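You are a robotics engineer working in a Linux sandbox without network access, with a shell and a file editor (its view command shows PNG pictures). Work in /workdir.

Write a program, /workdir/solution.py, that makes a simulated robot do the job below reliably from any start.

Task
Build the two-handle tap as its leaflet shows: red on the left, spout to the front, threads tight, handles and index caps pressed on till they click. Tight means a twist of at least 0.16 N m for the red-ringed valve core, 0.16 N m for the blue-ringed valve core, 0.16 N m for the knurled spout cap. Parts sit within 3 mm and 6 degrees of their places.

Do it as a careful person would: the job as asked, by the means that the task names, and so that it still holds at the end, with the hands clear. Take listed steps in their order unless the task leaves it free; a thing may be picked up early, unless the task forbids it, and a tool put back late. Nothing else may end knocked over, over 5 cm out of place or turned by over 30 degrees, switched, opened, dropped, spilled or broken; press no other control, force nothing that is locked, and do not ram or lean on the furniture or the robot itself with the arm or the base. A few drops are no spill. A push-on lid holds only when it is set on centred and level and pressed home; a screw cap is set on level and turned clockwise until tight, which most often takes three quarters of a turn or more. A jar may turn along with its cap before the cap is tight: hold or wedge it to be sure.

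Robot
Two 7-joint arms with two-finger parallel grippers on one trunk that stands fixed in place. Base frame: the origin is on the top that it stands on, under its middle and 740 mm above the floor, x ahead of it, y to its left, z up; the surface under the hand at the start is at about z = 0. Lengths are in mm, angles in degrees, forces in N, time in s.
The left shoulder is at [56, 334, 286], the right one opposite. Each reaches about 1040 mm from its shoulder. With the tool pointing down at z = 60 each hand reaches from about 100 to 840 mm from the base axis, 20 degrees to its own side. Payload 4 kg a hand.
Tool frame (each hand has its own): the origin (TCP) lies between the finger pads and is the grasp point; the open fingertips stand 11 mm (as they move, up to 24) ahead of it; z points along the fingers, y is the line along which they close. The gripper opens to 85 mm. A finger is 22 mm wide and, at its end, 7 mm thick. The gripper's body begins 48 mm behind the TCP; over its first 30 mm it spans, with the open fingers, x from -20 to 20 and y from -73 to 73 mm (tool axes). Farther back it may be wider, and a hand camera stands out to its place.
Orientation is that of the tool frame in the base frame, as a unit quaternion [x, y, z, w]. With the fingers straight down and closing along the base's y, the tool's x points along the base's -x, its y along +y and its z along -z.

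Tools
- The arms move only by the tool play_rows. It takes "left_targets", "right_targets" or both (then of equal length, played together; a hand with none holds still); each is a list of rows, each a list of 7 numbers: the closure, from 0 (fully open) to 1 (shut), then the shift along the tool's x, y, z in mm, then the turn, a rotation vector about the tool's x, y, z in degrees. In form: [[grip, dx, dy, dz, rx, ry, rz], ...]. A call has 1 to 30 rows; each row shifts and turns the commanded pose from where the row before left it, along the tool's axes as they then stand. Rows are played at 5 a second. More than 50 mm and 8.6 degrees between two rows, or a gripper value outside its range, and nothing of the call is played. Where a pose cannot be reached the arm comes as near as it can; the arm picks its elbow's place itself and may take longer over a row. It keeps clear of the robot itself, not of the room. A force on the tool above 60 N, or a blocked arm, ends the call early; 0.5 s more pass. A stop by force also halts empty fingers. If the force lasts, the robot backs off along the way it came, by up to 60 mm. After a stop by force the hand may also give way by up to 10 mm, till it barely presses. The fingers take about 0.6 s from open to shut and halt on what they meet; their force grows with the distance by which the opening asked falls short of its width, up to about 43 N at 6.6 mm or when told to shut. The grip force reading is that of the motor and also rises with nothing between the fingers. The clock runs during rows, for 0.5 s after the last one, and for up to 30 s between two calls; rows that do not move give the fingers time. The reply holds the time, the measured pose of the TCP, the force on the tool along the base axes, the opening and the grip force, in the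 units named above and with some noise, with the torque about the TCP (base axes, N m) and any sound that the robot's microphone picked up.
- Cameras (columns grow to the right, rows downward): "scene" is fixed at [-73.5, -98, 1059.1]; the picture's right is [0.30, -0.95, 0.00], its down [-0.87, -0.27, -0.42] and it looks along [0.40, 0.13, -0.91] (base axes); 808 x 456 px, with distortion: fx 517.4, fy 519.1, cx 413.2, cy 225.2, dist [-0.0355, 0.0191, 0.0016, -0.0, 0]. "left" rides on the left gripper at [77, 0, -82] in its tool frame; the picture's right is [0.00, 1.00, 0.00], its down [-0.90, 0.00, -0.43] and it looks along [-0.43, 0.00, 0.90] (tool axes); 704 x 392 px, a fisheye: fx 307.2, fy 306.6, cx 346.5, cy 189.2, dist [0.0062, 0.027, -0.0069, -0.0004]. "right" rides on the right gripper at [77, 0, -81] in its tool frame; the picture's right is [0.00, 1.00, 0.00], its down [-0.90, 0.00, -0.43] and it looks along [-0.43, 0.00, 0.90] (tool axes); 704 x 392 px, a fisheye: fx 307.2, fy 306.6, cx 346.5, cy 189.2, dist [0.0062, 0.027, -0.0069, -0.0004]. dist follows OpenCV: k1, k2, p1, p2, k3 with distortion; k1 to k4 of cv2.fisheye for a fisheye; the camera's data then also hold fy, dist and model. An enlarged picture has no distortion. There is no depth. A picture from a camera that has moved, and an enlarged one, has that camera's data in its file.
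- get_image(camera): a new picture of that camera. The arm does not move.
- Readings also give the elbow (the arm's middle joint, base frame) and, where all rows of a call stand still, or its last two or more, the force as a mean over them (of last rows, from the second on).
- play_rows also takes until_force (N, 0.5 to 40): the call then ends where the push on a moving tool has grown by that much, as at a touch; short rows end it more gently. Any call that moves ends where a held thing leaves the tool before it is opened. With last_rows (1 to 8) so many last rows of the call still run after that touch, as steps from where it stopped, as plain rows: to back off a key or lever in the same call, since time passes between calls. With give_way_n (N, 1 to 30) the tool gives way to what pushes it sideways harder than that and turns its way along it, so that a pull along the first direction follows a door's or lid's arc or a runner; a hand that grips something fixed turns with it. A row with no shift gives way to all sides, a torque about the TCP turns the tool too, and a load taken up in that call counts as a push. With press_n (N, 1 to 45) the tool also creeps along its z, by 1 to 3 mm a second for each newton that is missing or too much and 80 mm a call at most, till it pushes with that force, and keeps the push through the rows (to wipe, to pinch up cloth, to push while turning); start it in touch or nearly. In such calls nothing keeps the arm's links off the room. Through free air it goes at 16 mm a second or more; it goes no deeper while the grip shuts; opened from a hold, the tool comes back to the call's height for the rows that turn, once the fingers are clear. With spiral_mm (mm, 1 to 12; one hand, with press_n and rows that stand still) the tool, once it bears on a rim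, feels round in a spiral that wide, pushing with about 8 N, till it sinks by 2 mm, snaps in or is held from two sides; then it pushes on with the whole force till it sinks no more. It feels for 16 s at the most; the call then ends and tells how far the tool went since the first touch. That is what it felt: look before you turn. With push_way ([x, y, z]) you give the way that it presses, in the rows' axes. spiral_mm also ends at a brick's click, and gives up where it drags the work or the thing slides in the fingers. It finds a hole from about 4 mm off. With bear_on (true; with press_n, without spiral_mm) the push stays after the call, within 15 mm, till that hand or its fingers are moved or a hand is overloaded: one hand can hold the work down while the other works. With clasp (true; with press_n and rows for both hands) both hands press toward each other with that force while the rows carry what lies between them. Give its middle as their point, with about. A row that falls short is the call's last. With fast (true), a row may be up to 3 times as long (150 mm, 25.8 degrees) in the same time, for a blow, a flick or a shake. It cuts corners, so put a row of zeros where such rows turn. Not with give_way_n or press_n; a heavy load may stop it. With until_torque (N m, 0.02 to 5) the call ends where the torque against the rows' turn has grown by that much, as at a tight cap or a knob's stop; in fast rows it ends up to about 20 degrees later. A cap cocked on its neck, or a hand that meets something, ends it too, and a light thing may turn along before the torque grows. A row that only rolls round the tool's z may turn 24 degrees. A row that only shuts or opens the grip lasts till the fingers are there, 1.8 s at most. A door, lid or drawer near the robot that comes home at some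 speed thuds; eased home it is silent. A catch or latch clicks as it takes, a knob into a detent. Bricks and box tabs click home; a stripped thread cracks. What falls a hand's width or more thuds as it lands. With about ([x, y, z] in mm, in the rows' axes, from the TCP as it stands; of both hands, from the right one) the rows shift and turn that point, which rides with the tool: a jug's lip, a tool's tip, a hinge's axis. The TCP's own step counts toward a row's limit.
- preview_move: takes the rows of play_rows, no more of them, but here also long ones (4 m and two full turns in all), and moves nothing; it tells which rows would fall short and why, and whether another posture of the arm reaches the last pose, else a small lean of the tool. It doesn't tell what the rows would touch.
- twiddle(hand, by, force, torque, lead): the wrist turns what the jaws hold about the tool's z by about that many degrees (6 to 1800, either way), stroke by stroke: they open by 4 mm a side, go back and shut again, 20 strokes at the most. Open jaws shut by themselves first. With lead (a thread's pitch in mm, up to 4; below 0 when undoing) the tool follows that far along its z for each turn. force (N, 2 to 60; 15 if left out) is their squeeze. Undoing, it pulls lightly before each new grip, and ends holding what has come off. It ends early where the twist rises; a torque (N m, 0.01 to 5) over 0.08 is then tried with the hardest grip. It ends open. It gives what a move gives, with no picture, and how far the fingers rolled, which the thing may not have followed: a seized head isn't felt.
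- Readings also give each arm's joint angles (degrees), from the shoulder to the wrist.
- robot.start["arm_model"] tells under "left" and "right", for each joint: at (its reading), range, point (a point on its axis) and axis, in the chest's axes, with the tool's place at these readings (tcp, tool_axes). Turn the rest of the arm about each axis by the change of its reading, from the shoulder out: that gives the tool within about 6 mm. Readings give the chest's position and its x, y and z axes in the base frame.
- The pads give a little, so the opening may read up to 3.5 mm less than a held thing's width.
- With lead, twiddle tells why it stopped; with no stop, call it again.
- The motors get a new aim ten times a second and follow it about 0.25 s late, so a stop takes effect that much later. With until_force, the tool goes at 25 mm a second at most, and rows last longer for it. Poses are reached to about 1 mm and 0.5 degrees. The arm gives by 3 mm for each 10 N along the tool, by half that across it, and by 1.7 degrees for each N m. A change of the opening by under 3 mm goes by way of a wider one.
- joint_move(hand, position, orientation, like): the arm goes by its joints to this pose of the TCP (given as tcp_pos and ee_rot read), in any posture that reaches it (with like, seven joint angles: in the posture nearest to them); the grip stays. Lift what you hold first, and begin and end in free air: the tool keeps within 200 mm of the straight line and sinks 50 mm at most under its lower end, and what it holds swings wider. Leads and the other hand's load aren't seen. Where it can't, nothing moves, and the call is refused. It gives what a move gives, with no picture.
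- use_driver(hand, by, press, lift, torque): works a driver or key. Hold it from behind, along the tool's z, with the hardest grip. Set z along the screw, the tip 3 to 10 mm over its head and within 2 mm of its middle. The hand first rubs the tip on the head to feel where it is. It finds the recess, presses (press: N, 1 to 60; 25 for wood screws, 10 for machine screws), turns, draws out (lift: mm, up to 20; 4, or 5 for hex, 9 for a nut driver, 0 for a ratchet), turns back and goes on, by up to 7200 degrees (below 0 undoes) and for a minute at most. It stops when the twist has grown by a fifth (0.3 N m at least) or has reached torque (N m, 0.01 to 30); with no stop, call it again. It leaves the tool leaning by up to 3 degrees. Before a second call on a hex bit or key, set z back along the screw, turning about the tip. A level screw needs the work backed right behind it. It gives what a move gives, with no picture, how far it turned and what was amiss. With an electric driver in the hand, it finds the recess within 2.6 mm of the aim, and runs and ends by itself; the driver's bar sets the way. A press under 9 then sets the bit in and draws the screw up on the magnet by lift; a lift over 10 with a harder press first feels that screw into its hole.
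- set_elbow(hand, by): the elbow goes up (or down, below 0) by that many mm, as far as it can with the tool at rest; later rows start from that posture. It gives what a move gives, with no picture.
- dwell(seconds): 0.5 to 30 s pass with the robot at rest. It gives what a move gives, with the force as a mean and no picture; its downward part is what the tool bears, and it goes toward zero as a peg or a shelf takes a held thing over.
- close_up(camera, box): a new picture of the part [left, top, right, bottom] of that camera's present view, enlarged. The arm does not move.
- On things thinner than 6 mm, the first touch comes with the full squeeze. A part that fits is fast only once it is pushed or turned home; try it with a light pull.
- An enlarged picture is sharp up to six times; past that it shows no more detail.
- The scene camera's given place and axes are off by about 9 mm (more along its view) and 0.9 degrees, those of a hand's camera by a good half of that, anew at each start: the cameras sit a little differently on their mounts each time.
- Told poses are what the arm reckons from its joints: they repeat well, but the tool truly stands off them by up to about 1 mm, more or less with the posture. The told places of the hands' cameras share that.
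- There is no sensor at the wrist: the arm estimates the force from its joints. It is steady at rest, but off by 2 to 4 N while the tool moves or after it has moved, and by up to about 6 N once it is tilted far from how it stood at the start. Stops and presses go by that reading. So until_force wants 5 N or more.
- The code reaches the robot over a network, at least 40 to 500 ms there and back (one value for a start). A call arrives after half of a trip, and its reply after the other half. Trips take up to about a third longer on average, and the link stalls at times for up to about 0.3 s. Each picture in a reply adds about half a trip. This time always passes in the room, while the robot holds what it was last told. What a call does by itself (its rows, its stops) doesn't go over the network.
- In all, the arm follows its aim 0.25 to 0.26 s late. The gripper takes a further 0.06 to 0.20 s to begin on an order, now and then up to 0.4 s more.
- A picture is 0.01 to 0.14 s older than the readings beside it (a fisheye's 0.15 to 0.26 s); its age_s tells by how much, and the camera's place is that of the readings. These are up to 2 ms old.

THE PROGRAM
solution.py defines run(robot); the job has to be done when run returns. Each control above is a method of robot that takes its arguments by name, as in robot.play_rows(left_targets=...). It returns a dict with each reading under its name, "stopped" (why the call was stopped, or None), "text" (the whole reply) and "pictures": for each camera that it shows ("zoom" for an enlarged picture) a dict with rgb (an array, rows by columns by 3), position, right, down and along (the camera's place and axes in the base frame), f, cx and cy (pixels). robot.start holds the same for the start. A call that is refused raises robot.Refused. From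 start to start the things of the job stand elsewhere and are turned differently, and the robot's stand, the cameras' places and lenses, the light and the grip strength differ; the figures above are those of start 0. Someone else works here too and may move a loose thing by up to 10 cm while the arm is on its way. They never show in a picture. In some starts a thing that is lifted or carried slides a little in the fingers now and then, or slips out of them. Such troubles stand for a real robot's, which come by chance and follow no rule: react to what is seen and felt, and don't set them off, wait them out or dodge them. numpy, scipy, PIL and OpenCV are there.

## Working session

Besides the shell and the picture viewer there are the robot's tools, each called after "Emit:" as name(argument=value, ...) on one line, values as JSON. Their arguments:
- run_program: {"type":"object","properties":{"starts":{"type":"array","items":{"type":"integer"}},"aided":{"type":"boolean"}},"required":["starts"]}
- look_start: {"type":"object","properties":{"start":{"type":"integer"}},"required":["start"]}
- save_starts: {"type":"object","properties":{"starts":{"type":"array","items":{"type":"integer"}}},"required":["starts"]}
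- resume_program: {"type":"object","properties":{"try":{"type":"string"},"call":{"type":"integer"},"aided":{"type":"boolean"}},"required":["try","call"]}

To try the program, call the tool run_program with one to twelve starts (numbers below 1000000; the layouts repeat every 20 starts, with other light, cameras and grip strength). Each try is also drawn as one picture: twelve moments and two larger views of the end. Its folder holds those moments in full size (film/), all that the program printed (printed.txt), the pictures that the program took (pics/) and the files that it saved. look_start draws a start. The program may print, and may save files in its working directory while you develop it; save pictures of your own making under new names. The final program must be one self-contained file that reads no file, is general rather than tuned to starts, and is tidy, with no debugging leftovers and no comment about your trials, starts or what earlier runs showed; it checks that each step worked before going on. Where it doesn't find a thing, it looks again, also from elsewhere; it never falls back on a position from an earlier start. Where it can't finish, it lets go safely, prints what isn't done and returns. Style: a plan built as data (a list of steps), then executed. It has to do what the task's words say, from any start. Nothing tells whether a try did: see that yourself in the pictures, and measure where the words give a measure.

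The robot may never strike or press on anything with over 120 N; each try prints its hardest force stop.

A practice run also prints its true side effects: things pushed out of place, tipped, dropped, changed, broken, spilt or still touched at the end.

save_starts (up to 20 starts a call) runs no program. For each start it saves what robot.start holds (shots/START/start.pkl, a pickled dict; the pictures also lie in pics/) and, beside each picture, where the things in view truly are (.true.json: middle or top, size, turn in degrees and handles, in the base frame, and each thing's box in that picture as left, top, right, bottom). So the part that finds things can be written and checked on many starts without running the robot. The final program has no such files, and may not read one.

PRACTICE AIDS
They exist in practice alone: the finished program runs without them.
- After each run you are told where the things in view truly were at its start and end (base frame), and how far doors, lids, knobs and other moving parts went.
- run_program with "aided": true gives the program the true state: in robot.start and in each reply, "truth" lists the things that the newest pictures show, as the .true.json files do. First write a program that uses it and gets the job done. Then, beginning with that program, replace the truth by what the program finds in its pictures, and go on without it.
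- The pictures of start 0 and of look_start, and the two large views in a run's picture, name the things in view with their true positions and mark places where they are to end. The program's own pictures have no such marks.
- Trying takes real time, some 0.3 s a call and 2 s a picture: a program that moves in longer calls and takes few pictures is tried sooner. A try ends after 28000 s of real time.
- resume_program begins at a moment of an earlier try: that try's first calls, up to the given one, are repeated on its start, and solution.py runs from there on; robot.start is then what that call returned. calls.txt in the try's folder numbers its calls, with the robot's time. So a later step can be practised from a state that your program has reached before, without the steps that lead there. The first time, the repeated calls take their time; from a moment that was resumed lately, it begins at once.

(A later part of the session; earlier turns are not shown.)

Emit:
run_program(starts=[40,46,48,50,61,63,67,76,77,78], aided=true)

```text
start 40: the program ran to its end; ended at 2424 s after 725 calls; force stops 0; side effects: none; picture: runs/021_start40/film.png
truly, at the start (base frame, mm): valve seat middle [195.0, 223.0, 7.0], turned 28.0 degrees; chrome shroud middle [295.0, 173.0, 22.0], turned -102.0 degrees; valve seat middle [397.0, -365.0, 7.0], turned 7.0 degrees; chrome shroud middle [340.0, -359.0, 22.0], turned -21.0 degrees; slide ring middle [445.0, 195.0, 10.0], turned -85.0 degrees; swivel spout middle [441.0, -204.0, 40.0], turned 2.0 degrees; red-ringed valve core middle [284.0, 275.0, 23.0], turned -145.0 degrees; red-ringed cross handle middle [477.0, 278.0, 12.0], turned -92.0 degrees; red index cap middle [179.0, 286.0, 8.0],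 turned -51.0 degrees; blue-ringed valve core middle [268.0, -101.0, 23.0], turned -110.0 degrees; blue-ringed cross handle middle [367.0, -263.0, 12.0], turned -96.0 degrees; blue index cap middle [246.0, -360.0, 8.0], turned -115.0 degrees; knurled spout cap middle [349.0, 245.0, 10.0], turned -82.0 degrees; two-handle tap leaflet middle [598.0, 2.0, 133.0], turned -89.0 degrees; ring rest middle [445.0, 195.0, 4.0], turned -85.0 degrees
truly, at the end (base frame, mm): valve seat middle [311.0, 113.0, 31.0], turned 27.0 degrees; chrome shroud middle [295.0, 173.0, 22.0], turned -102.0 degrees; valve seat middle [434.0, -289.0, 7.0], turned -19.0 degrees; chrome shroud middle [340.0, -359.0, 22.0], turned -21.0 degrees; slide ring middle [445.0, 195.0, 10.0], turned -85.0 degrees; swivel spout middle [441.0, -204.0, 40.0], turned 2.0 degrees; red-ringed valve core middle [284.0, 275.0, 23.0], turned -145.0 degrees; red-ringed cross handle middle [477.0, 278.0, 12.0], turned -92.0 degrees; red index cap middle [179.0, 286.0, 8.0], turned -51.0 degrees; blue-ringed valve core middle [268.0, -101.0, 23.0], turned -110.0 degrees; blue-ringed cross handle middle [367.0, -263.0, 12.0], turned -96.0 degrees; blue index cap middle [246.0, -360.0, 8.0], turned -115.0 degrees; knurled spout cap middle [349.0, 245.0, 10.0], turned -82.0 degrees
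Not done: put a seat into the left cup; put a seat into the

start 46: the program ran to its end; ended at 2158 s after 872 calls; force stops 0; side effects: mixer spout was dropped, not set down; mixer core hot was dropped, not set down; mixer shroud cold was dropped, not set down; picture: runs/021_start46/film.png
truly, at the start (base frame, mm): valve seat middle [165.0, 252.0, 7.0], turned -171.0 degrees; chrome shroud middle [207.0, -45.0, 22.0], turned 27.0 degrees; valve seat middle [448.0, -52.0, 7.0], turned -49.0 degrees; chrome shroud middle [202.0, -284.0, 22.0], turned 176.0 degrees; slide ring middle [421.0, 139.0, 10.0], turned -56.0 degrees; swivel spout middle [454.0, -207.0, 40.0], turned -3.0 degrees; red-ringed valve core middle [214.0, 88.0, 23.0], turned 106.0 degrees; red-ringed cross handle middle [459.0, 261.0, 12.0], turned -86.0 degrees; red index cap middle [238.0, 202.0, 8.0], turned -128.0 degrees; blue-ringed valve core middle [265.0, -221.0, 23.0], turned -60.0 degrees; blue-ringed cross handle middle [353.0, -261.0, 12.0], turned -90.0 degrees; blue index cap middle [272.0, -340.0, 8.0], turned -84.0 degrees; knurled spout cap middle [568.0, 231.0, 10.0], turned -146.0 degrees; ring rest middle [421.0, 139.0, 4.0], turned -56.0 degrees; two-handle tap leaflet middle [615.0, -56.0, 133.0], turned -94.0 degrees
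truly, at the end (base frame, mm): valve seat middle [355.0, -122.0, 51.0], turned 176.0 degrees; chrome shroud middle [355.0, 22.0, 66.0], turned 68.0 degrees; valve seat middle [355.0, 22.0, 51.0], turned -116.0 degrees; chrome shroud middle [355.0, -122.0, 66.0], turned -176.0 degrees; slide ring middle [355.0, -49.0, 55.0], turned 102.0 degrees; swivel spout middle [295.0, -50.0, 95.0], turned -90.0 degrees; red-ringed valve core middle [355.0, 22.0, 81.0], turned 5.0 degrees; red-ringed cross handle middle [355.0, 22.0, 102.0], turned -90.0 degrees; red index cap middle [401.0, 299.0, 8.0], turned 53.0 degrees; blue-ringed valve core middle [355.0, -122.0, 81.0], turned -48.0 degrees; blue-ringed cross handle middle [355.0, -122.0, 102.0], turned -90.0 degrees; blue index cap middle [272.0, -340.0, 8.0], turned -84.0 degrees; knurled spout cap middle [355.0, -50.0, 115.0], turned 171.0 degrees
Not done: press in the red index cap; press in the blue inde

start 48: the program ran to its end; ended at 1411 s after 535 calls; force stops 0; side effects: none; picture: runs/021_start48/film.png
truly, at the start (base frame, mm): valve seat middle [218.0, 115.0, 7.0], turned 113.0 degrees; chrome shroud middle [454.0, 208.0, 22.0], turned 93.0 degrees; valve seat middle [521.0, -412.0, 7.0], turned 34.0 degrees; chrome shroud middle [217.0, -111.0, 22.0], turned -169.0 degrees; slide ring middle [437.0, 126.0, 10.0], turned -73.0 degrees; swivel spout middle [455.0, -359.0, 40.0], turned 0.0 degrees; red-ringed valve core middle [361.0, 338.0, 23.0], turned -24.0 degrees; red-ringed cross handle middle [352.0, 236.0, 12.0], turned -117.0 degrees; red index cap middle [239.0, 198.0, 8.0], turned -153.0 degrees; blue-ringed valve core middle [308.0, -284.0, 23.0], turned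 -110.0 degrees; blue-ringed cross handle middle [350.0, -436.0, 12.0], turned -67.0 degrees; blue index cap middle [251.0, -334.0, 8.0], turned -5.0 degrees; knurled spout cap middle [353.0, 90.0, 10.0], turned -79.0 degrees; two-handle tap leaflet middle [602.0, -121.0, 133.0], turned -94.0 degrees; ring rest middle [437.0, 126.0, 4.0], turned -73.0 degrees
truly, at the end (base frame, mm): valve seat middle [355.0, -28.0, 51.0], turned 91.0 degrees; chrome shroud middle [355.0, -28.0, 66.0], turned 37.0 degrees; valve seat middle [355.0, -172.0, 51.0], turned 46.0 degrees; chrome shroud middle [355.0, -172.0, 66.0], turned 13.0 degrees; slide ring middle [355.0, -100.0, 55.0], turned -148.0 degrees; swivel spout middle [295.0, -100.0, 95.0], turned -90.0 degrees; red-ringed valve core middle [355.0, -28.0, 81.0], turned -80.0 degrees; red-ringed cross handle middle [355.0, -28.0, 102.0], turned -90.0 degrees; red index cap middle [355.0, -28.0, 117.0], turned 177.0 degrees; blue-ringed valve core middle [355.0, -172.0, 81.0], turned -94.0 degrees; blue-ringed cross handle middle [355.0, -172.0, 102.0], turned 0.0 degrees; blue index cap middle [355.0, -172.0, 117.0], turned 10.0 degrees; knurled spout cap middle [355.0, -100.0, 115.0], turned -161.0 degrees
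The tap is built.

start 50: the program ran to its end; ended at 267 s after 106 calls; force stops 0; side effects: none; picture: runs/021_start50/film.png
truly, at the start (base frame, mm): valve seat middle [249.0, -59.0, 7.0], turned -119.0 degrees; chrome shroud middle [197.0, -183.0, 22.0], turned 160.0 degrees; valve seat middle [430.0, -249.0, 7.0], turned -73.0 degrees; chrome shroud middle [203.0, -288.0, 22.0], turned -57.0 degrees; slide ring middle [473.0, 67.0, 10.0], turned -87.0 degrees; swivel spout middle [450.0, -407.0, 40.0], turned 21.0 degrees; red-ringed valve core middle [285.0, 145.0, 23.0], turned -172.0 degrees; red-ringed cross handle middle [353.0, 247.0, 12.0], turned -71.0 degrees; red index cap middle [217.0, 239.0, 8.0], turned 90.0 degrees; blue-ringed valve core middle [274.0, -269.0, 23.0], turned 16.0 degrees; blue-ringed cross handle middle [345.0, -383.0, 12.0], turned -67.0 degrees; blue index cap middle [275.0, -488.0, 8.0], turned -56.0 degrees; knurled spout cap middle [481.0, 253.0, 10.0], turned 78.0 degrees; ring rest middle [473.0, 67.0, 4.0], turned -87.0 degrees; two-handle tap leaflet middle [633.0, -13.0, 133.0], turned -90.0 degrees
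truly, at the end (base frame, mm): valve seat middle [65.0, -9.0, 10.0], turned -13.0 degrees; chrome shroud middle [197.0, -183.0, 22.0], turned 160.0 degrees; valve seat middle [355.0, -28.0, 51.0], turned -27.0 degrees; chrome shroud middle [203.0, -288.0, 22.0], turned -57.0 degrees; slide ring middle [473.0, 67.0, 10.0], turned -87.0 degrees; swivel spout middle [450.0, -407.0, 40.0], turned 21.0 degrees; red-ringed valve core middle [285.0, 145.0, 23.0], turned -172.0 degrees; red-ringed cross handle middle [353.0, 247.0, 12.0], turned -71.0 degrees; red index cap middle [217.0, 239.0, 8.0], turned 90.0 degrees; blue-ringed valve core middle [274.0, -269.0, 23.0], turned 16.0 degrees; blue-ringed cross handle middle [345.0, -383.0, 12.0], turned -67.0 degrees; blue index cap middle [275.0, -488.0, 8.0], turned -56.0 degrees; knurled spout cap middle [481.0, 253.0, 10.0], turned 78.0 degrees
Not done: put a seat into the right cup; screw in the red co

start 61: the program ran to its end; ended at 3154 s after 992 calls; force stops 0; side effects: none; picture: runs/021_start61/film.png
truly, at the start (base frame, mm): valve seat middle [220.0, -28.0, 7.0], turned 11.0 degrees; chrome shroud middle [374.0, 386.0, 22.0], turned 176.0 degrees; valve seat middle [247.0, 22.0, 7.0], turned -112.0 degrees; chrome shroud middle [275.0, -169.0, 22.0], turned 129.0 degrees; slide ring middle [346.0, 231.0, 10.0], turned -91.0 degrees; swivel spout middle [469.0, -127.0, 40.0], turned -9.0 degrees; red-ringed valve core middle [302.0, 167.0, 23.0], turned -63.0 degrees; red-ringed cross handle middle [246.0, 241.0, 12.0], turned -113.0 degrees; red index cap middle [218.0, 331.0, 8.0], turned -117.0 degrees; blue-ringed valve core middle [116.0, -253.0, 23.0], turned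 6.0 degrees; blue-ringed cross handle middle [320.0, -269.0, 12.0], turned 89.0 degrees; blue index cap middle [402.0, -303.0, 8.0], turned -114.0 degrees; knurled spout cap middle [452.0, 288.0, 10.0], turned 7.0 degrees; ring rest middle [346.0, 231.0, 4.0], turned -91.0 degrees; two-handle tap leaflet middle [618.0, 41.0, 133.0], turned -90.0 degrees
truly, at the end (base frame, mm): valve seat middle [355.0, 72.0, 51.0], turned 30.0 degrees; chrome shroud middle [355.0, 0.0, 94.0], turned 161.0 degrees; valve seat middle [356.0, -72.0, 51.0], turned 162.0 degrees; chrome shroud middle [355.0, 73.0, 66.0], turned 40.0 degrees; slide ring middle [346.0, 231.0, 10.0], turned -91.0 degrees; swivel spout middle [469.0, -127.0, 40.0], turned -9.0 degrees; red-ringed valve core middle [355.0, 72.0, 81.0], turned -65.0 degrees; red-ringed cross handle middle [246.0, 241.0, 12.0], turned -113.0 degrees; red index cap middle [218.0, 331.0, 8.0], turned -117.0 degrees; blue-ringed valve core middle [355.0, -72.0, 81.0], turned 44.0 degrees; blue-ringed cross handle middle [320.0, -269.0, 12.0], turned 89.0 degrees; blue index cap middle [402.0, -303.0, 8.0], turned -114.0 degrees; knurled spout cap middle [452.0, 288.0, 10.0], turned 7.0 degrees
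Not done: put on the right shroud; put on the slide ring; pu

start 63: the program ran to its end; ended at 1842 s after 709 calls; force stops 0; side effects: none; picture: runs/021_start63/film.png
truly, at the start (base frame, mm): valve seat middle [276.0, 136.0, 7.0], turned 125.0 degrees; chrome shroud middle [361.0, 258.0, 22.0], turned 109.0 degrees; valve seat middle [129.0, -120.0, 7.0], turned 146.0 degrees; chrome shroud middle [351.0, 34.0, 22.0], turned 85.0 degrees; slide ring middle [258.0, 213.0, 10.0], turned -94.0 degrees; swivel spout middle [364.0, -303.0, 40.0], turned 11.0 degrees; red-ringed valve core middle [161.0, 91.0, 23.0], turned 6.0 degrees; red-ringed cross handle middle [155.0, 221.0, 12.0], turned -59.0 degrees; red index cap middle [305.0, 335.0, 8.0], turned 85.0 degrees; blue-ringed valve core middle [474.0, -320.0, 23.0], turned 56.0 degrees; blue-ringed cross handle middle [221.0, -303.0, 12.0], turned 23.0 degrees; blue index cap middle [287.0, -435.0, 8.0], turned 79.0 degrees; knurled spout cap middle [444.0, 267.0, 10.0], turned -133.0 degrees; two-handle tap leaflet middle [524.0, -50.0, 133.0], turned -90.0 degrees; ring rest middle [258.0, 213.0, 4.0], turned -94.0 degrees
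truly, at the end (base frame, mm): valve seat middle [254.0, -122.0, 51.0], turned 50.0 degrees; chrome shroud middle [361.0, 258.0, 22.0], turned 109.0 degrees; valve seat middle [254.0, 22.0, 51.0], turned 162.0 degrees; chrome shroud middle [152.0, 152.0, 21.0], turned -9.0 degrees; slide ring middle [258.0, 213.0, 10.0], turned -94.0 degrees; swivel spout middle [364.0, -303.0, 40.0], turned 11.0 degrees; red-ringed valve core middle [255.0, 22.0, 81.0], turned -6.0 degrees; red-ringed cross handle middle [155.0, 221.0, 12.0], turned -59.0 degrees; red index cap middle [305.0, 335.0, 8.0], turned 85.0 degrees; blue-ringed valve core middle [255.0, -122.0, 81.0], turned 108.0 degrees; blue-ringed cross handle middle [221.0, -303.0, 12.0], turned 23.0 degrees; blue index cap middle [287.0, -435.0, 8.0], turned 79.0 degrees; knurled spout cap middle [444.0, 267.0, 10.0], turned -133.0 degrees
Not done: put on the left shroud; put on the right shroud; p

start 67: the program ran to its end; ended at 2092 s after 859 calls; force stops 0; side effects: mixer core cold was dropped, not set down; mixer shroud hot was dropped, not set down; mixer cap was dropped, not set down; mixer core hot was dropped, not set down; picture: runs/021_start67/film.png
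truly, at the start (base frame, mm): valve seat middle [270.0, 110.0, 7.0], turned -59.0 degrees; chrome shroud middle [526.0, 242.0, 22.0], turned -80.0 degrees; valve seat middle [190.0, -47.0, 7.0], turned -119.0 degrees; chrome shroud middle [459.0, -170.0, 22.0], turned -170.0 degrees; slide ring middle [444.0, 55.0, 10.0], turned -110.0 degrees; swivel spout middle [501.0, -382.0, 40.0], turned -18.0 degrees; red-ringed valve core middle [265.0, -139.0, 23.0], turned -92.0 degrees; red-ringed cross handle middle [280.0, 175.0, 12.0], turned 101.0 degrees; red index cap middle [350.0, 121.0, 8.0], turned 60.0 degrees; blue-ringed valve core middle [460.0, -235.0, 23.0], turned -1.0 degrees; blue-ringed cross handle middle [377.0, -317.0, 12.0], turned -23.0 degrees; blue index cap middle [327.0, -424.0, 8.0], turned -111.0 degrees; knurled spout cap middle [446.0, 190.0, 10.0], turned -18.0 degrees; ring rest middle [444.0, 55.0, 4.0], turned -110.0 degrees; two-handle tap leaflet middle [619.0, -41.0, 133.0], turned -91.0 degrees
truly, at the end (base frame, mm): valve seat middle [355.0, -28.0, 51.0], turned -54.0 degrees; chrome shroud middle [355.0, -172.0, 66.0], turned 57.0 degrees; valve seat middle [355.0, -172.0, 51.0], turned -104.0 degrees; chrome shroud middle [355.0, -27.0, 66.0], turned -122.0 degrees; slide ring middle [356.0, -100.0, 55.0], turned -149.0 degrees; swivel spout middle [295.0, -101.0, 95.0], turned -89.0 degrees; red-ringed valve core middle [355.0, -28.0, 81.0], turned -111.0 degrees; red-ringed cross handle middle [355.0, -28.0, 102.0], turned 180.0 degrees; red index cap middle [355.0, -28.0, 117.0], turned 46.0 degrees; blue-ringed valve core middle [355.0, -172.0, 81.0], turned -82.0 degrees; blue-ringed cross handle middle [355.0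, -172.0, 102.0], turned 0.0 degrees; blue index cap middle [355.0, -172.0, 117.0], turned -78.0 degrees; knurled spout cap middle [355.0, -100.0, 115.0], turned -46.0 degrees
The tap is built.

start 76: the program ran to its end; ended at 4513 s after 1128 calls; force stops 0; side effects: none; picture: runs/021_start76/film.png
truly, at the start (base frame, mm): valve seat middle [239.0, 106.0, 7.0], turned 38.0 degrees; chrome shroud middle [219.0, -56.0, 22.0], turned 155.0 degrees; valve seat middle [201.0, -298.0, 7.0], turned -50.0 degrees; chrome shroud middle [144.0, 54.0, 22.0], turned 75.0 degrees; slide ring middle [437.0, 212.0, 10.0], turned -92.0 degrees; swivel spout middle [434.0, -189.0, 40.0], turned -5.0 degrees; red-ringed valve core middle [191.0, 305.0, 23.0], turned -116.0 degrees; red-ringed cross handle middle [288.0, 223.0, 12.0], turned -64.0 degrees; red index cap middle [256.0, 306.0, 8.0], turned -90.0 degrees; blue-ringed valve core middle [335.0, -398.0, 23.0], turned -15.0 degrees; blue-ringed cross handle middle [292.0, -179.0, 12.0], turned -38.0 degrees; blue index cap middle [386.0, -313.0, 8.0], turned -17.0 degrees; knurled spout cap middle [423.0, 295.0, 10.0], turned -43.0 degrees; ring rest middle [437.0, 212.0, 4.0], turned -92.0 degrees; two-handle tap leaflet middle [596.0, -18.0, 133.0], turned -91.0 degrees
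truly, at the end (base frame, mm): valve seat middle [355.0, 72.0, 51.0], turned -9.0 degrees; chrome shroud middle [355.0, 72.0, 66.0], turned 155.0 degrees; chrome shroud middle [355.0, -72.0, 66.0], turned 7.0 degrees; slide ring middle [355.0, 0.0, 55.0], turned -151.0 degrees; swivel spout middle [501.0, -293.0, 14.0], turned 132.0 degrees; red-ringed valve core middle [355.0, 72.0, 81.0], turned -143.0 degrees; red-ringed cross handle middle [288.0, 223.0, 12.0], turned -64.0 degrees; red index cap middle [256.0, 306.0, 8.0], turned -90.0 degrees; blue-ringed valve core middle [355.0, -72.0, 81.0], turned 47.0 degrees; blue-ringed cross handle middle [292.0, -179.0, 12.0], turned -38.0 degrees; blue index cap middle [386.0, -313.0, 8.0], turned -17.0 degrees; knurled spout cap middle [423.0, 295.0, 10.0], turned -43.0 degrees
Not done: put on the spout; turn the spout to the front; scr

start 77: the program ran to its end; ended at 2725 s after 881 calls; force stops 0; side effects: mixer shroud cold on the floor; picture: runs/021_start77/film.png
truly, at the start (base frame, mm): valve seat middle [247.0, 86.0, 7.0], turned -80.0 degrees; chrome shroud middle [455.0, -2.0, 22.0], turned 65.0 degrees; valve seat middle [242.0, -338.0, 7.0], turned 174.0 degrees; chrome shroud middle [263.0, -210.0, 22.0], turned 170.0 degrees; slide ring middle [427.0, 139.0, 10.0], turned -69.0 degrees; swivel spout middle [474.0, -355.0, 40.0], turned -4.0 degrees; red-ringed valve core middle [575.0, 263.0, 23.0], turned 87.0 degrees; red-ringed cross handle middle [340.0, 212.0, 12.0], turned -72.0 degrees; red index cap middle [327.0, 290.0, 8.0], turned 160.0 degrees; blue-ringed valve core middle [228.0, -84.0, 23.0], turned -98.0 degrees; blue-ringed cross handle middle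 [349.0, -300.0, 12.0], turned -16.0 degrees; blue index cap middle [281.0, -379.0, 8.0], turned -97.0 degrees; knurled spout cap middle [461.0, 219.0, 10.0], turned -177.0 degrees; ring rest middle [427.0, 139.0, 4.0], turned -69.0 degrees; two-handle tap leaflet middle [615.0, -79.0, 133.0], turned -91.0 degrees
truly, at the end (base frame, mm): valve seat middle [355.0, -28.0, 51.0], turned -118.0 degrees; chrome shroud middle [356.0, -28.0, 66.0], turned 51.0 degrees; valve seat middle [355.0, -172.0, 51.0], turned -172.0 degrees; chrome shroud middle [170.0, -326.0, -718.0], turned -125.0 degrees; slide ring middle [427.0, 139.0, 10.0], turned -69.0 degrees; swivel spout middle [474.0, -355.0, 40.0], turned -4.0 degrees; red-ringed valve core middle [355.0, -28.0, 81.0], turned 44.0 degrees; red-ringed cross handle middle [340.0, 212.0, 12.0], turned -72.0 degrees; red index cap middle [327.0, 290.0, 8.0], turned 160.0 degrees; blue-ringed valve core middle [355.0, -172.0, 81.0], turned -76.0 degrees; blue-ringed cross handle middle [349.0, -300.0, 12.0], turned -16.0 degrees; blue index cap middle [281.0, -379.0, 8.0], turned -97.0 degrees; knurled spout cap middle [461.0, 219.0, 10.0], turned -177.0 degrees
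Not done: put on the right shroud; put on the slide ring; pu

start 78: the program ran to its end; ended at 2306 s after 838 calls; force stops 0; side effects: mixer core cold was dropped, not set down; mixer handle hot was dropped, not set down; mixer shroud hot was dropped, not set down; picture: runs/021_start78/film.png
truly, at the start (base frame, mm): valve seat middle [400.0, 259.0, 7.0], turned -36.0 degrees; chrome shroud middle [154.0, -2.0, 22.0], turned -156.0 degrees; valve seat middle [190.0, -274.0, 7.0], turned 133.0 degrees; chrome shroud middle [63.0, -137.0, 22.0], turned -84.0 degrees; slide ring middle [360.0, 95.0, 10.0], turned -84.0 degrees; swivel spout middle [355.0, -359.0, 40.0], turned 0.0 degrees; red-ringed valve core middle [498.0, 263.0, 23.0], turned -26.0 degrees; red-ringed cross handle middle [266.0, 188.0, 12.0], turned -91.0 degrees; red index cap middle [128.0, 255.0, 8.0], turned 100.0 degrees; blue-ringed valve core middle [348.0, -248.0, 23.0], turned 24.0 degrees; blue-ringed cross handle middle [233.0, -398.0, 12.0], turned 14.0 degrees; blue index cap middle [257.0, -484.0, 8.0], turned -85.0 degrees; knurled spout cap middle [244.0, 80.0, 10.0], turned -75.0 degrees; two-handle tap leaflet middle [511.0, -166.0, 133.0], turned -85.0 degrees; ring rest middle [360.0, 95.0, 4.0], turned -84.0 degrees
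truly, at the end (base frame, mm): valve seat middle [255.0, -172.0, 51.0], turned -41.0 degrees; chrome shroud middle [255.0, -28.0, 66.0], turned -151.0 degrees; valve seat middle [255.0, -28.0, 51.0], turned -172.0 degrees; chrome shroud middle [255.0, -172.0, 66.0], turned -55.0 degrees; slide ring middle [255.0, -100.0, 55.0], turned -123.0 degrees; swivel spout middle [195.0, -100.0, 95.0], turned -90.0 degrees; red-ringed valve core middle [255.0, -28.0, 81.0], turned -77.0 degrees; red-ringed cross handle middle [255.0, -28.0, 102.0], turned -180.0 degrees; red index cap middle [255.0, -28.0, 117.0], turned 151.0 degrees; blue-ringed valve core middle [255.0, -172.0, 81.0], turned -61.0 degrees; blue-ringed cross handle middle [255.0, -172.0, 102.0], turned 90.0 degrees; blue index cap middle [175.0, -488.0, 10.0], turned -26.0 degrees; knurled spout cap middle [255.0, -100.0, 115.0], turned -87.0 degrees
Not done: press in the blue index cap; see that the spout is
```

```bash
cd /workdir && ls && wc -l src/* && cat dev/build.sh
```

```text
dev
log.txt
old
pics
runs
shots
solution.py
src
start0
truths.txt
   82 src/10_head.py
  201 src/20_shapes.py
   69 src/30_view.py
  143 src/35_edges.py
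   27 src/36_calib.py
  206 src/40_find.py
   60 src/50_kin.py
   98 src/55_clear.py
  204 src/60_hand.py
  139 src/70_bench.py
  191 src/75_seek.py
  226 src/80_pick.py
  221 src/85_fit.py
   46 src/90_plan.py
 1913 total
Truth finals: seat 44-58, core 58-104 (thread starts at foot 62.7, pitch 1.5, ~1050deg; twiddle 65s/call; text 'stopped: the twist at the wrist rose to the torque asked for'; torque 0.3 no crack), shroud 44-88. Calibration needs TCP xy baseline (else yaw unobservable). Arm hunts +-1mm between calls -> take tool place from picture's camera position.
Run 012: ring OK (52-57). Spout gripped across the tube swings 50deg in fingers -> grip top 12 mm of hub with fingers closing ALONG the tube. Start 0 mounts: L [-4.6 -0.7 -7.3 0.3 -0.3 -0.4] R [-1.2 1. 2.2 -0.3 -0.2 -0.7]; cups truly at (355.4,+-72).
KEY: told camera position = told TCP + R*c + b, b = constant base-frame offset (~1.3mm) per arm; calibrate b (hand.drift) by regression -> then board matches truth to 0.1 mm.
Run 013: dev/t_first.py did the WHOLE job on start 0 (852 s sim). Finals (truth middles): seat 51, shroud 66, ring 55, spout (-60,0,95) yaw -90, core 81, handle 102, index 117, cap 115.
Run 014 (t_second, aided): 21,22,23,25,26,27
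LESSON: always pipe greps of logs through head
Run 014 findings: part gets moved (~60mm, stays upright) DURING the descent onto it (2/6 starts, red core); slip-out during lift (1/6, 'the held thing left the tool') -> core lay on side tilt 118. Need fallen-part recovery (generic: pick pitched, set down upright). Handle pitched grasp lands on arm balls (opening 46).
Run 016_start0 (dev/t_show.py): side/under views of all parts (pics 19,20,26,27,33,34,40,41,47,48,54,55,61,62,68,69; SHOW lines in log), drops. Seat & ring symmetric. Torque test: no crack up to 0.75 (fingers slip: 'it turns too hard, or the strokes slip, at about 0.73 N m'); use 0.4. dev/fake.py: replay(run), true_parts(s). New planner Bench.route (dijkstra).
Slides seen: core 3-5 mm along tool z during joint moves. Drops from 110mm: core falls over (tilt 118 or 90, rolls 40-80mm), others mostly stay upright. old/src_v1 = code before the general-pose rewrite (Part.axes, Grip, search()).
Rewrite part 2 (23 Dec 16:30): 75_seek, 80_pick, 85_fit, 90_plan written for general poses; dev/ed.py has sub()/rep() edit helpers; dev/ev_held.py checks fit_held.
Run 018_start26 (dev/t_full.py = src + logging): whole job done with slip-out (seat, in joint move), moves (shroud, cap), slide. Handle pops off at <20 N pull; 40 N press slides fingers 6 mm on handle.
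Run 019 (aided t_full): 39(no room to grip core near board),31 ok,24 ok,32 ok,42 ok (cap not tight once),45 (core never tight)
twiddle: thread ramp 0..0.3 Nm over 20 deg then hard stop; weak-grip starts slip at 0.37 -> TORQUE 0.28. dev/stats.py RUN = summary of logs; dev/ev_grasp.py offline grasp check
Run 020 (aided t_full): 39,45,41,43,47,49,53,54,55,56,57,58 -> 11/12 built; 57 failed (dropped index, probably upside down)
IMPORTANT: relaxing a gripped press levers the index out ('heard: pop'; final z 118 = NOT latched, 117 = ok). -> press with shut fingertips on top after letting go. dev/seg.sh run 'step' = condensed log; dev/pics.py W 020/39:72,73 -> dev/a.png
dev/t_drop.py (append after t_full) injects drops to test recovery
#!/bin/bash
# build.sh [dev script]  -> solution.py ; always dev/lib.py
cd /workdir; cat src/*.py > dev/lib.py
if [ "$1" = "lib" ]; then exit 0; fi
cat src/*.py $@ > solution.py
```

```bash
cd /workdir && cat src/10_head.py src/20_shapes.py src/30_view.py
```

```text
"""Builds the two-handle tap of the leaflet with a two-armed robot.

Lengths are in mm, angles in degrees, places in the base frame.
"""
import re
from contextlib import suppress
from dataclasses import dataclass, replace
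from itertools import product

import cv2
import numpy as np
from scipy import ndimage
from scipy.optimize import least_squares
from scipy.sparse.csgraph import dijkstra
from scipy.spatial.transform import Rotation

UP = np.array([0.0, 0.0, 1.0])
UPRIGHT = np.eye(3)


class Trouble(Exception):
    """A step did not go as it should."""


# ---------------------------------------------------------------- geometry

def unit(v):
    v = np.asarray(v, float)
    return v / np.maximum(np.linalg.norm(v, axis=-1, keepdims=True), 1e-9)


def turn(axis, angle):
    """Rotation matrices about 'x', 'y' or 'z' for an angle or an array of angles."""
    a = np.radians(np.asarray(angle, float))
    i = "xyz".index(axis)
    j, k = (i + 1) % 3, (i + 2) % 3
    m = np.zeros(a.shape + (3, 3))
    m[..., i, i] = 1
    m[..., j, j] = m[..., k, k] = np.cos(a)
    m[..., k, j], m[..., j, k] = np.sin(a), -np.sin(a)
    return m


def spin(vector):
    """The rotation matrix of a rotation vector."""
    return Rotation.from_rotvec(vector, degrees=True).as_matrix()


def heading(angle):
    return turn("z", angle)[..., 0]


def bearing(v):
    v = np.asarray(v, float)
    return np.degrees(np.arctan2(v[..., 1], v[..., 0]))


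def wrap(angle, period=360.0):
    return (angle + period / 2) % period - period / 2


def angle_between(a, b):
    return float(np.degrees(np.arccos(np.clip(unit(a) @ unit(b), -1, 1))))


def at(xy, z):
    return np.array([xy[0], xy[1], z], float)


def apart(a, b):
    """The distance of two places seen from above."""
    return float(np.hypot(a[0] - b[0], a[1] - b[1]))


def hand_axes(yaw, pitch=0.0, roll=0.0):
    """Tool axes with the fingers down and the camera toward the bearing yaw.

    A pitch above 0 leans the wrist toward the camera's side.
    """
    return turn("z", yaw) @ turn("y", pitch) @ turn("x", np.asarray(roll) + 180.0)


# ---------------------------------------------------------------- the kit

@dataclass(frozen=True, eq=False)
class Shape:
    """A turned part: outline, sharp rims and bore as (radius, height).

    limbs are balls (x, y, z, radius) that make up its tube or its arms.
    """
    outline: tuple
    rims: tuple
    bore: tuple = ((-1, 0),)
    limbs: tuple = ()

    @property
    def height(self):
        return self.outline[-1][1]

    @property
    def radius(self):
        return max(r for r, _ in self.outline)

    def contains(self, points):
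        radius, z = np.hypot(points[..., 0], points[..., 1]), points[..., 2]
        outer, inner = (np.interp(z, *np.array(line).T[::-1]) for line in (self.outline, self.bore))
        inside = ((radius < outer - 0.15) & (radius > inner + 0.15)
                  & (z > 0.15) & (z < self.height - 0.15))
        for *centre, r in self.limbs:
            inside |= ((points - centre) ** 2).sum(axis=-1) < (r - 0.15) ** 2
        return inside

    def depth(self, axes):
        """How far the part reaches below its foot when it has these axes."""
        up = axes[2]
        return max([r * np.hypot(*up[:2]) - z * up[2] for r, z in self.outline]
                   + [r - up @ centre for *centre, r in self.limbs])


def tube(line, radius):
    """Balls along a line of (x, z) points."""
    line = np.array(line, float)
    along = np.append(0, np.cumsum(np.linalg.norm(np.diff(line, axis=0), axis=1)))
    return tuple((np.interp(s, along, line[:, 0]), 0, np.interp(s, along, line[:, 1]), radius)
                 for s in np.arange(0, along[-1], 5))


SPOUT_TUBE = ((19, 20), (25, 20.7), (33, 22.8), (41, 27), (51.6, 37.6), (62.3, 50.8), (68, 57.8),
              (73.8, 63), (84.7, 67.4), (95.4, 67.3), (107, 64.3), (118.3, 56.2), (124, 42), (124, 16))

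SEAT = Shape(((9.3, 0), (10.8, 1.4), (10.8, 12.6), (9.3, 14)),
             ((4.6, 0), (10.8, 1.4), (10.8, 5.8), (10.8, 8.2), (10.8, 12.6), (4.6, 14)), ((4.6, 0),))
CORE = Shape(((9.8, 0), (10.8, 1.2), (10.8, 12), (15.3, 12.4), (15.3, 22.5), (13.7, 24.3), (8, 24.4),
              (8, 31.8), (4, 32), (4, 44.6), (3, 45.6)),
             ((9.8, 0), (15.3, 12.4), (13.7, 24.3), (8, 31.8), (3, 45.6)))
SHROUD = Shape(((21, 0), (22, 1), (22, 4), (20, 7), (20, 37.8), (15.8, 44)),
               ((17, 1.2), (22, 1), (20, 37.8), (15.8, 44), (8.9, 44)),
               ((18.2, 0), (17, 1.2), (17, 34), (8.9, 35)))
RING = Shape(((16.2, 0), (17, 0.8), (17, 4.2), (16.2, 5)), ((17, 0.8), (17, 4.2), (10.5, 4.2)),
             ((11.3, 0), (10.5, 0.8), (10.5, 4.2), (11.3, 5)))
HUB = Shape(((16.8, 0), (16.8, 47.5), (16.3, 48)), ((11, 0), (16.8, 0), (16.8, 47.5), (10.6, 48)),
            ((10.6, 0),), tube(SPOUT_TUBE, 8.4) + ((124, 0, 11, 11),))
CAP = Shape(((15.4, 0), (16.6, 1.3), (16.4, 14), (10.9, 19.7)),
            ((7.3, 0), (16.6, 1.3), (16.4, 14), (10.9, 19.7)), ((7.3, 0), (6.3, 1), (6.3, 11), (-1, 12)))
HANDLE = Shape(((11.5, 0), (11.5, 22.8), (10.5, 24)),
               ((5.4, 0), (11.7, 0.6), (11.5, 6), (10.5, 24), (8.3, 24), (7.4, 23)),
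               ((5.4, 0), (4.2, 1.2), (4.2, 17), (7.3, 17.1), (7.3, 23), (8.5, 24)),
               tuple((*out * heading(a)[:2], 14, r) for a in range(0, 360, 90)
                     for out, r in ((13, 4.1), (15.5, 4.1), (18, 4.1), (20.5, 4.1), (24.5, 5.4))))
INDEX = Shape(((6, 0), (6.9, 1), (6.9, 6), (9.2, 6.1), (9.8, 6.8), (9.8, 14.4), (6.9, 17)),
              ((6.9, 1), (9.8, 6.8), (9.8, 14.4), (6.9, 17)))
CUP = Shape(((16, 44), (16, 69), (15, 70)), ((11.5, 68.5), (13, 70), (15, 70), (16, 69)),
            ((11.5, 68.5), (13, 70)))
POST = Shape(((17, 44), (17, 52), (10, 52.1), (10, 103), (8.5, 104.5), (6, 104.6), (6, 113),
              (4.7, 114.5)), ((17, 52), (10, 103), (4.7, 114.5)))

HOT, MIDDLE, COLD = 72.0, 0.0, -72.0     # stations along the tap's body
LABEL_OUT, BOARD_TOP, DECK_TOP = 40.0, 25.0, 44.0
REST_TOP = 7.0
ON_ITS_HEAD = ("y", 180)


@dataclass(frozen=True)
class Grip:
    """A way to hold a part, with width between the pads.

    They bear on it at a height over its foot and at a distance (out) from its axis, and the
    fingertips come down to tips over its foot. turns are the hand's yaws from the part's own,
    spares tell how much wider the fingers may come down, and lean how far the hand may lean.
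    """
    width: float
    height: float
    tips: float
    turns: tuple = tuple(range(0, 360, 6))
    spares: tuple = (18, 9)
    out: float = 0.0
    lean: float = 60.0


@dataclass(frozen=True, eq=False)
class Kind:
    """A kind of part. It is fitted with the first of its grips.

    bands tell how it looks from above: (tint, height, inner radius, outer radius, the share that
    is enough). falls are the ways in which it can lie, as turns about its own axes; from a tilt
    of up to steady it drops back onto its foot. stuff is the tint that shows however it lies.
    """
    name: str
    shape: Shape
    grips: tuple
    bands: tuple
    falls: tuple
    steady: float
    tint: str = "plain"
    stuff: str = "pale"


def coloured_kinds(tint):
    between_arms = (45, 135, 225, 315)
    return (
        Kind(f"{tint}-ringed valve core", CORE, (Grip(30.5, 18, 13),),
             ((tint, 24, 9, 12.5, 0.7), ("brass", 33, 0, 6, 0.7), ("wood", 0, 27, 33, 0.4)),
             (("y", 68), ("y", 90), ("y", 118)), 16, tint, "brass"),
        Kind(f"{tint}-ringed cross handle", HANDLE,
             (Grip(31.5, 14, 4, between_arms, lean=15),
              *(Grip(46, 14, 1, between_arms, out=out) for out in (-17.5, 17.5))),
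             ((tint, 16, 14.5, 18.5, 0.25), ("plain", 24, 0, 10, 0.7),
              ("not " + tint, 24, 0, 8, 0.95), ("wood", 0, 36, 42, 0.4)),
             (ON_ITS_HEAD,), 75, tint, tint),
        Kind(f"{tint} index cap", INDEX, (Grip(20, 12, 7.5),),
             ((tint, 14, 4, 8.5, 0.85), (tint, 15, 0, 4, 0.85), ("not " + tint, 11, 13, 17, 0.9),
              ("wood", 0, 18, 24, 0.4)),
             (("y", 60), ("y", 90), ON_ITS_HEAD), 16, tint, tint))


VALVE_SEAT = Kind("valve seat", SEAT, (Grip(21.6, 8, 5),),
                  (("white", 14, 6, 9, 0.9), ("not white", 14, 0, 3, 0.8),
                   ("not pale", 9, 14, 18, 0.75), ("wood", 0, 18, 24, 0.4)),
                  (("y", 90),), 30)
CHROME_SHROUD = Kind("chrome shroud", SHROUD, (Grip(40, 24, 14),),
                     (("pale", 44, 10.5, 15, 0.85), ("plain", 41, 16.5, 19, 0.7),
                      ("dark", 44, 0, 7, 0.8), ("wood", 0, 34, 40, 0.4)),
                     (("y", 93), ON_ITS_HEAD), 20)
SLIDE_RING = Kind("slide ring", RING,
                  (Grip(34, 2.5, -2, (-36, -18, 0, 18, 36, 144, 162, 180, 198, 216)),),
                  (("white", 12, 12, 15.5, 0.9), ("not pale", 12, 0, 8, 0.9),
                   ("not pale", 10, 19.5, 23, 0.9), ("wood", 0, 40, 46, 0.4)),
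                  (), 45)
SPOUT = Kind("swivel spout", HUB, (Grip(34, 44, 34.5, (90, 270), (9,)),),
             (("pale", 48, 12, 15.5, 0.85), ("not white", 48, 0, 7, 0.6),
              ("not pale", 48, 20, 24, 0.65), ("wood", 0, 32, 38, 0.3)),
             (("x", 92), ("x", -92)), 8)
SPOUT_CAP = Kind("knurled spout cap", CAP, (Grip(32.6, 8, 2.5),),
                 (("pale", 20, 0, 4, 0.9), ("pale", 20, 4, 9, 0.9), ("plain", 18, 10.5, 14.5, 0.75),
                  ("not pale", 12, 19, 23, 0.8), ("wood", 0, 25, 31, 0.4)),
                 (("y", 90), ON_ITS_HEAD), 35)
RED_CORE, RED_HANDLE, RED_INDEX = coloured_kinds("red")
BLUE_CORE, BLUE_HANDLE, BLUE_INDEX = coloured_kinds("blue")


@dataclass(eq=False)
class Part:
    """A part where it is. Its z is its axis, its x runs along its tube, an arm or its rest."""
    kind: Kind
    foot: np.ndarray
    axes: np.ndarray
    score: float = 1.0

    @property
    def yaw(self):
        return bearing(self.axes[:, 0])

    @property
    def tilt(self):
        return angle_between(self.axes[:, 2], UP)

    @property
    def upright(self):
        return self.tilt < 5

    @property
    def middle(self):
        return self.foot + self.axes[:, 2] * self.kind.shape.height / 2

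    def turned_over(self):
        return Part(self.kind, 2 * self.middle - self.foot, self.axes @ turn(*ON_ITS_HEAD))


@dataclass
class Board:
    """The tap's body; yaw is the bearing of its back."""
    middle: np.ndarray
    yaw: float

    def place(self, station, z=0.0):
        return self.middle + station * heading(self.yaw + 90) + z * UP

    def ground(self, place):
        """The height of the table, the board or the deck under a place."""
        x, y, _ = np.abs((place - self.middle) @ turn("z", self.yaw))
        return DECK_TOP if x < 31 and y < 103 else BOARD_TOP if x < 51 and y < 126 else 0.0


# ---------------------------------------------------------------- pictures

class View:
    """A picture with its camera.

    mount corrects the camera's told place and axes in its own frame, drift in the base frame.
    """

    def __init__(self, picture, mount=None, drift=0.0):
        self.picture = picture
        self.rgb = np.ascontiguousarray(picture["rgb"])
        self.size = np.array(self.rgb.shape[1::-1])
        self.focal = np.array([picture["f"], picture.get("fy", picture["f"])], float)
        self.middle = np.array([picture["cx"], picture["cy"]], float)
        self.model = picture.get("model")
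        self.dist = np.asarray(picture.get("dist", ()), float)
        told = np.array([picture["right"], picture["down"], picture["along"]], float).T
        told = Rotation.from_matrix(told).as_matrix()
        mount = np.zeros(6) if mount is None else mount
        self.origin = np.asarray(picture["position"], float) + told @ mount[:3] - drift
        self.axes = told @ spin(mount[3:])

    def project(self, points):
        """Pixels of points; those that the lens does not take in lie far outside."""
        v = (np.asarray(points, float) - self.origin) @ self.axes
        across = np.maximum(np.hypot(v[..., 0], v[..., 1]), 1e-9)
        off_axis = np.arctan2(across, v[..., 2])
        if self.model == "fisheye":
            bent = off_axis * np.polyval([*self.dist[::-1], 1], off_axis ** 2)
            xy = v[..., :2] * (bent / across)[..., None]
        else:
            xy = v[..., :2] / np.maximum(v[..., 2:], 1e-3)
            if self.dist.size:
                k1, k2, p1, p2, k3 = self.dist
                x, y = np.clip(xy[..., 0], -2, 2), np.clip(xy[..., 1], -2, 2)
                rr = x * x + y * y
                grow = 1 + rr * (k1 + rr * (k2 + rr * k3))
                xy = np.stack([x * grow + 2 * p1 * x * y + p2 * (rr + 2 * x * x),
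                               y * grow + 2 * p2 * x * y + p1 * (rr + 2 * y * y)], -1)
        return np.where((off_axis < 1.08)[..., None], xy * self.focal + self.middle, -1e4)

    def rays(self, pixels):
        """Unit directions of pixels."""
        xy = (np.asarray(pixels, float) - self.middle) / self.focal
        if self.dist.size:
            undo = cv2.fisheye.undistortPoints if self.model == "fisheye" else cv2.undistortPoints
            xy = undo(xy.reshape(-1, 1, 2), np.eye(3), self.dist).reshape(xy.shape)
        return unit(np.concatenate([xy, np.ones_like(xy[..., :1])], -1) @ self.axes.T)

    def on_level(self, pixels, z):
        """Where the rays of pixels meet the height z."""
        d = self.rays(pixels)
        return self.origin + d * ((z - self.origin[2]) / np.minimum(d[..., 2:], -1e-3))

    def shows(self, points, margin=0):
        uv = self.project(points)
        return np.all((uv >= margin) & (uv <= self.size - 1 - margin), axis=-1)

    def scale(self, point):
        """Pixels for each mm at a point."""
        side = unit(np.cross(np.asarray(point) - self.origin, self.axes[:, 1]))
        return float(np.linalg.norm(self.project(point + side) - self.project(point)))


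def sample(image, pixels):
    """The image at pixels given as an array (rows, columns, 2)."""
    return cv2.remap(image, np.asarray(pixels, np.float32), None, cv2.INTER_LINEAR)
```

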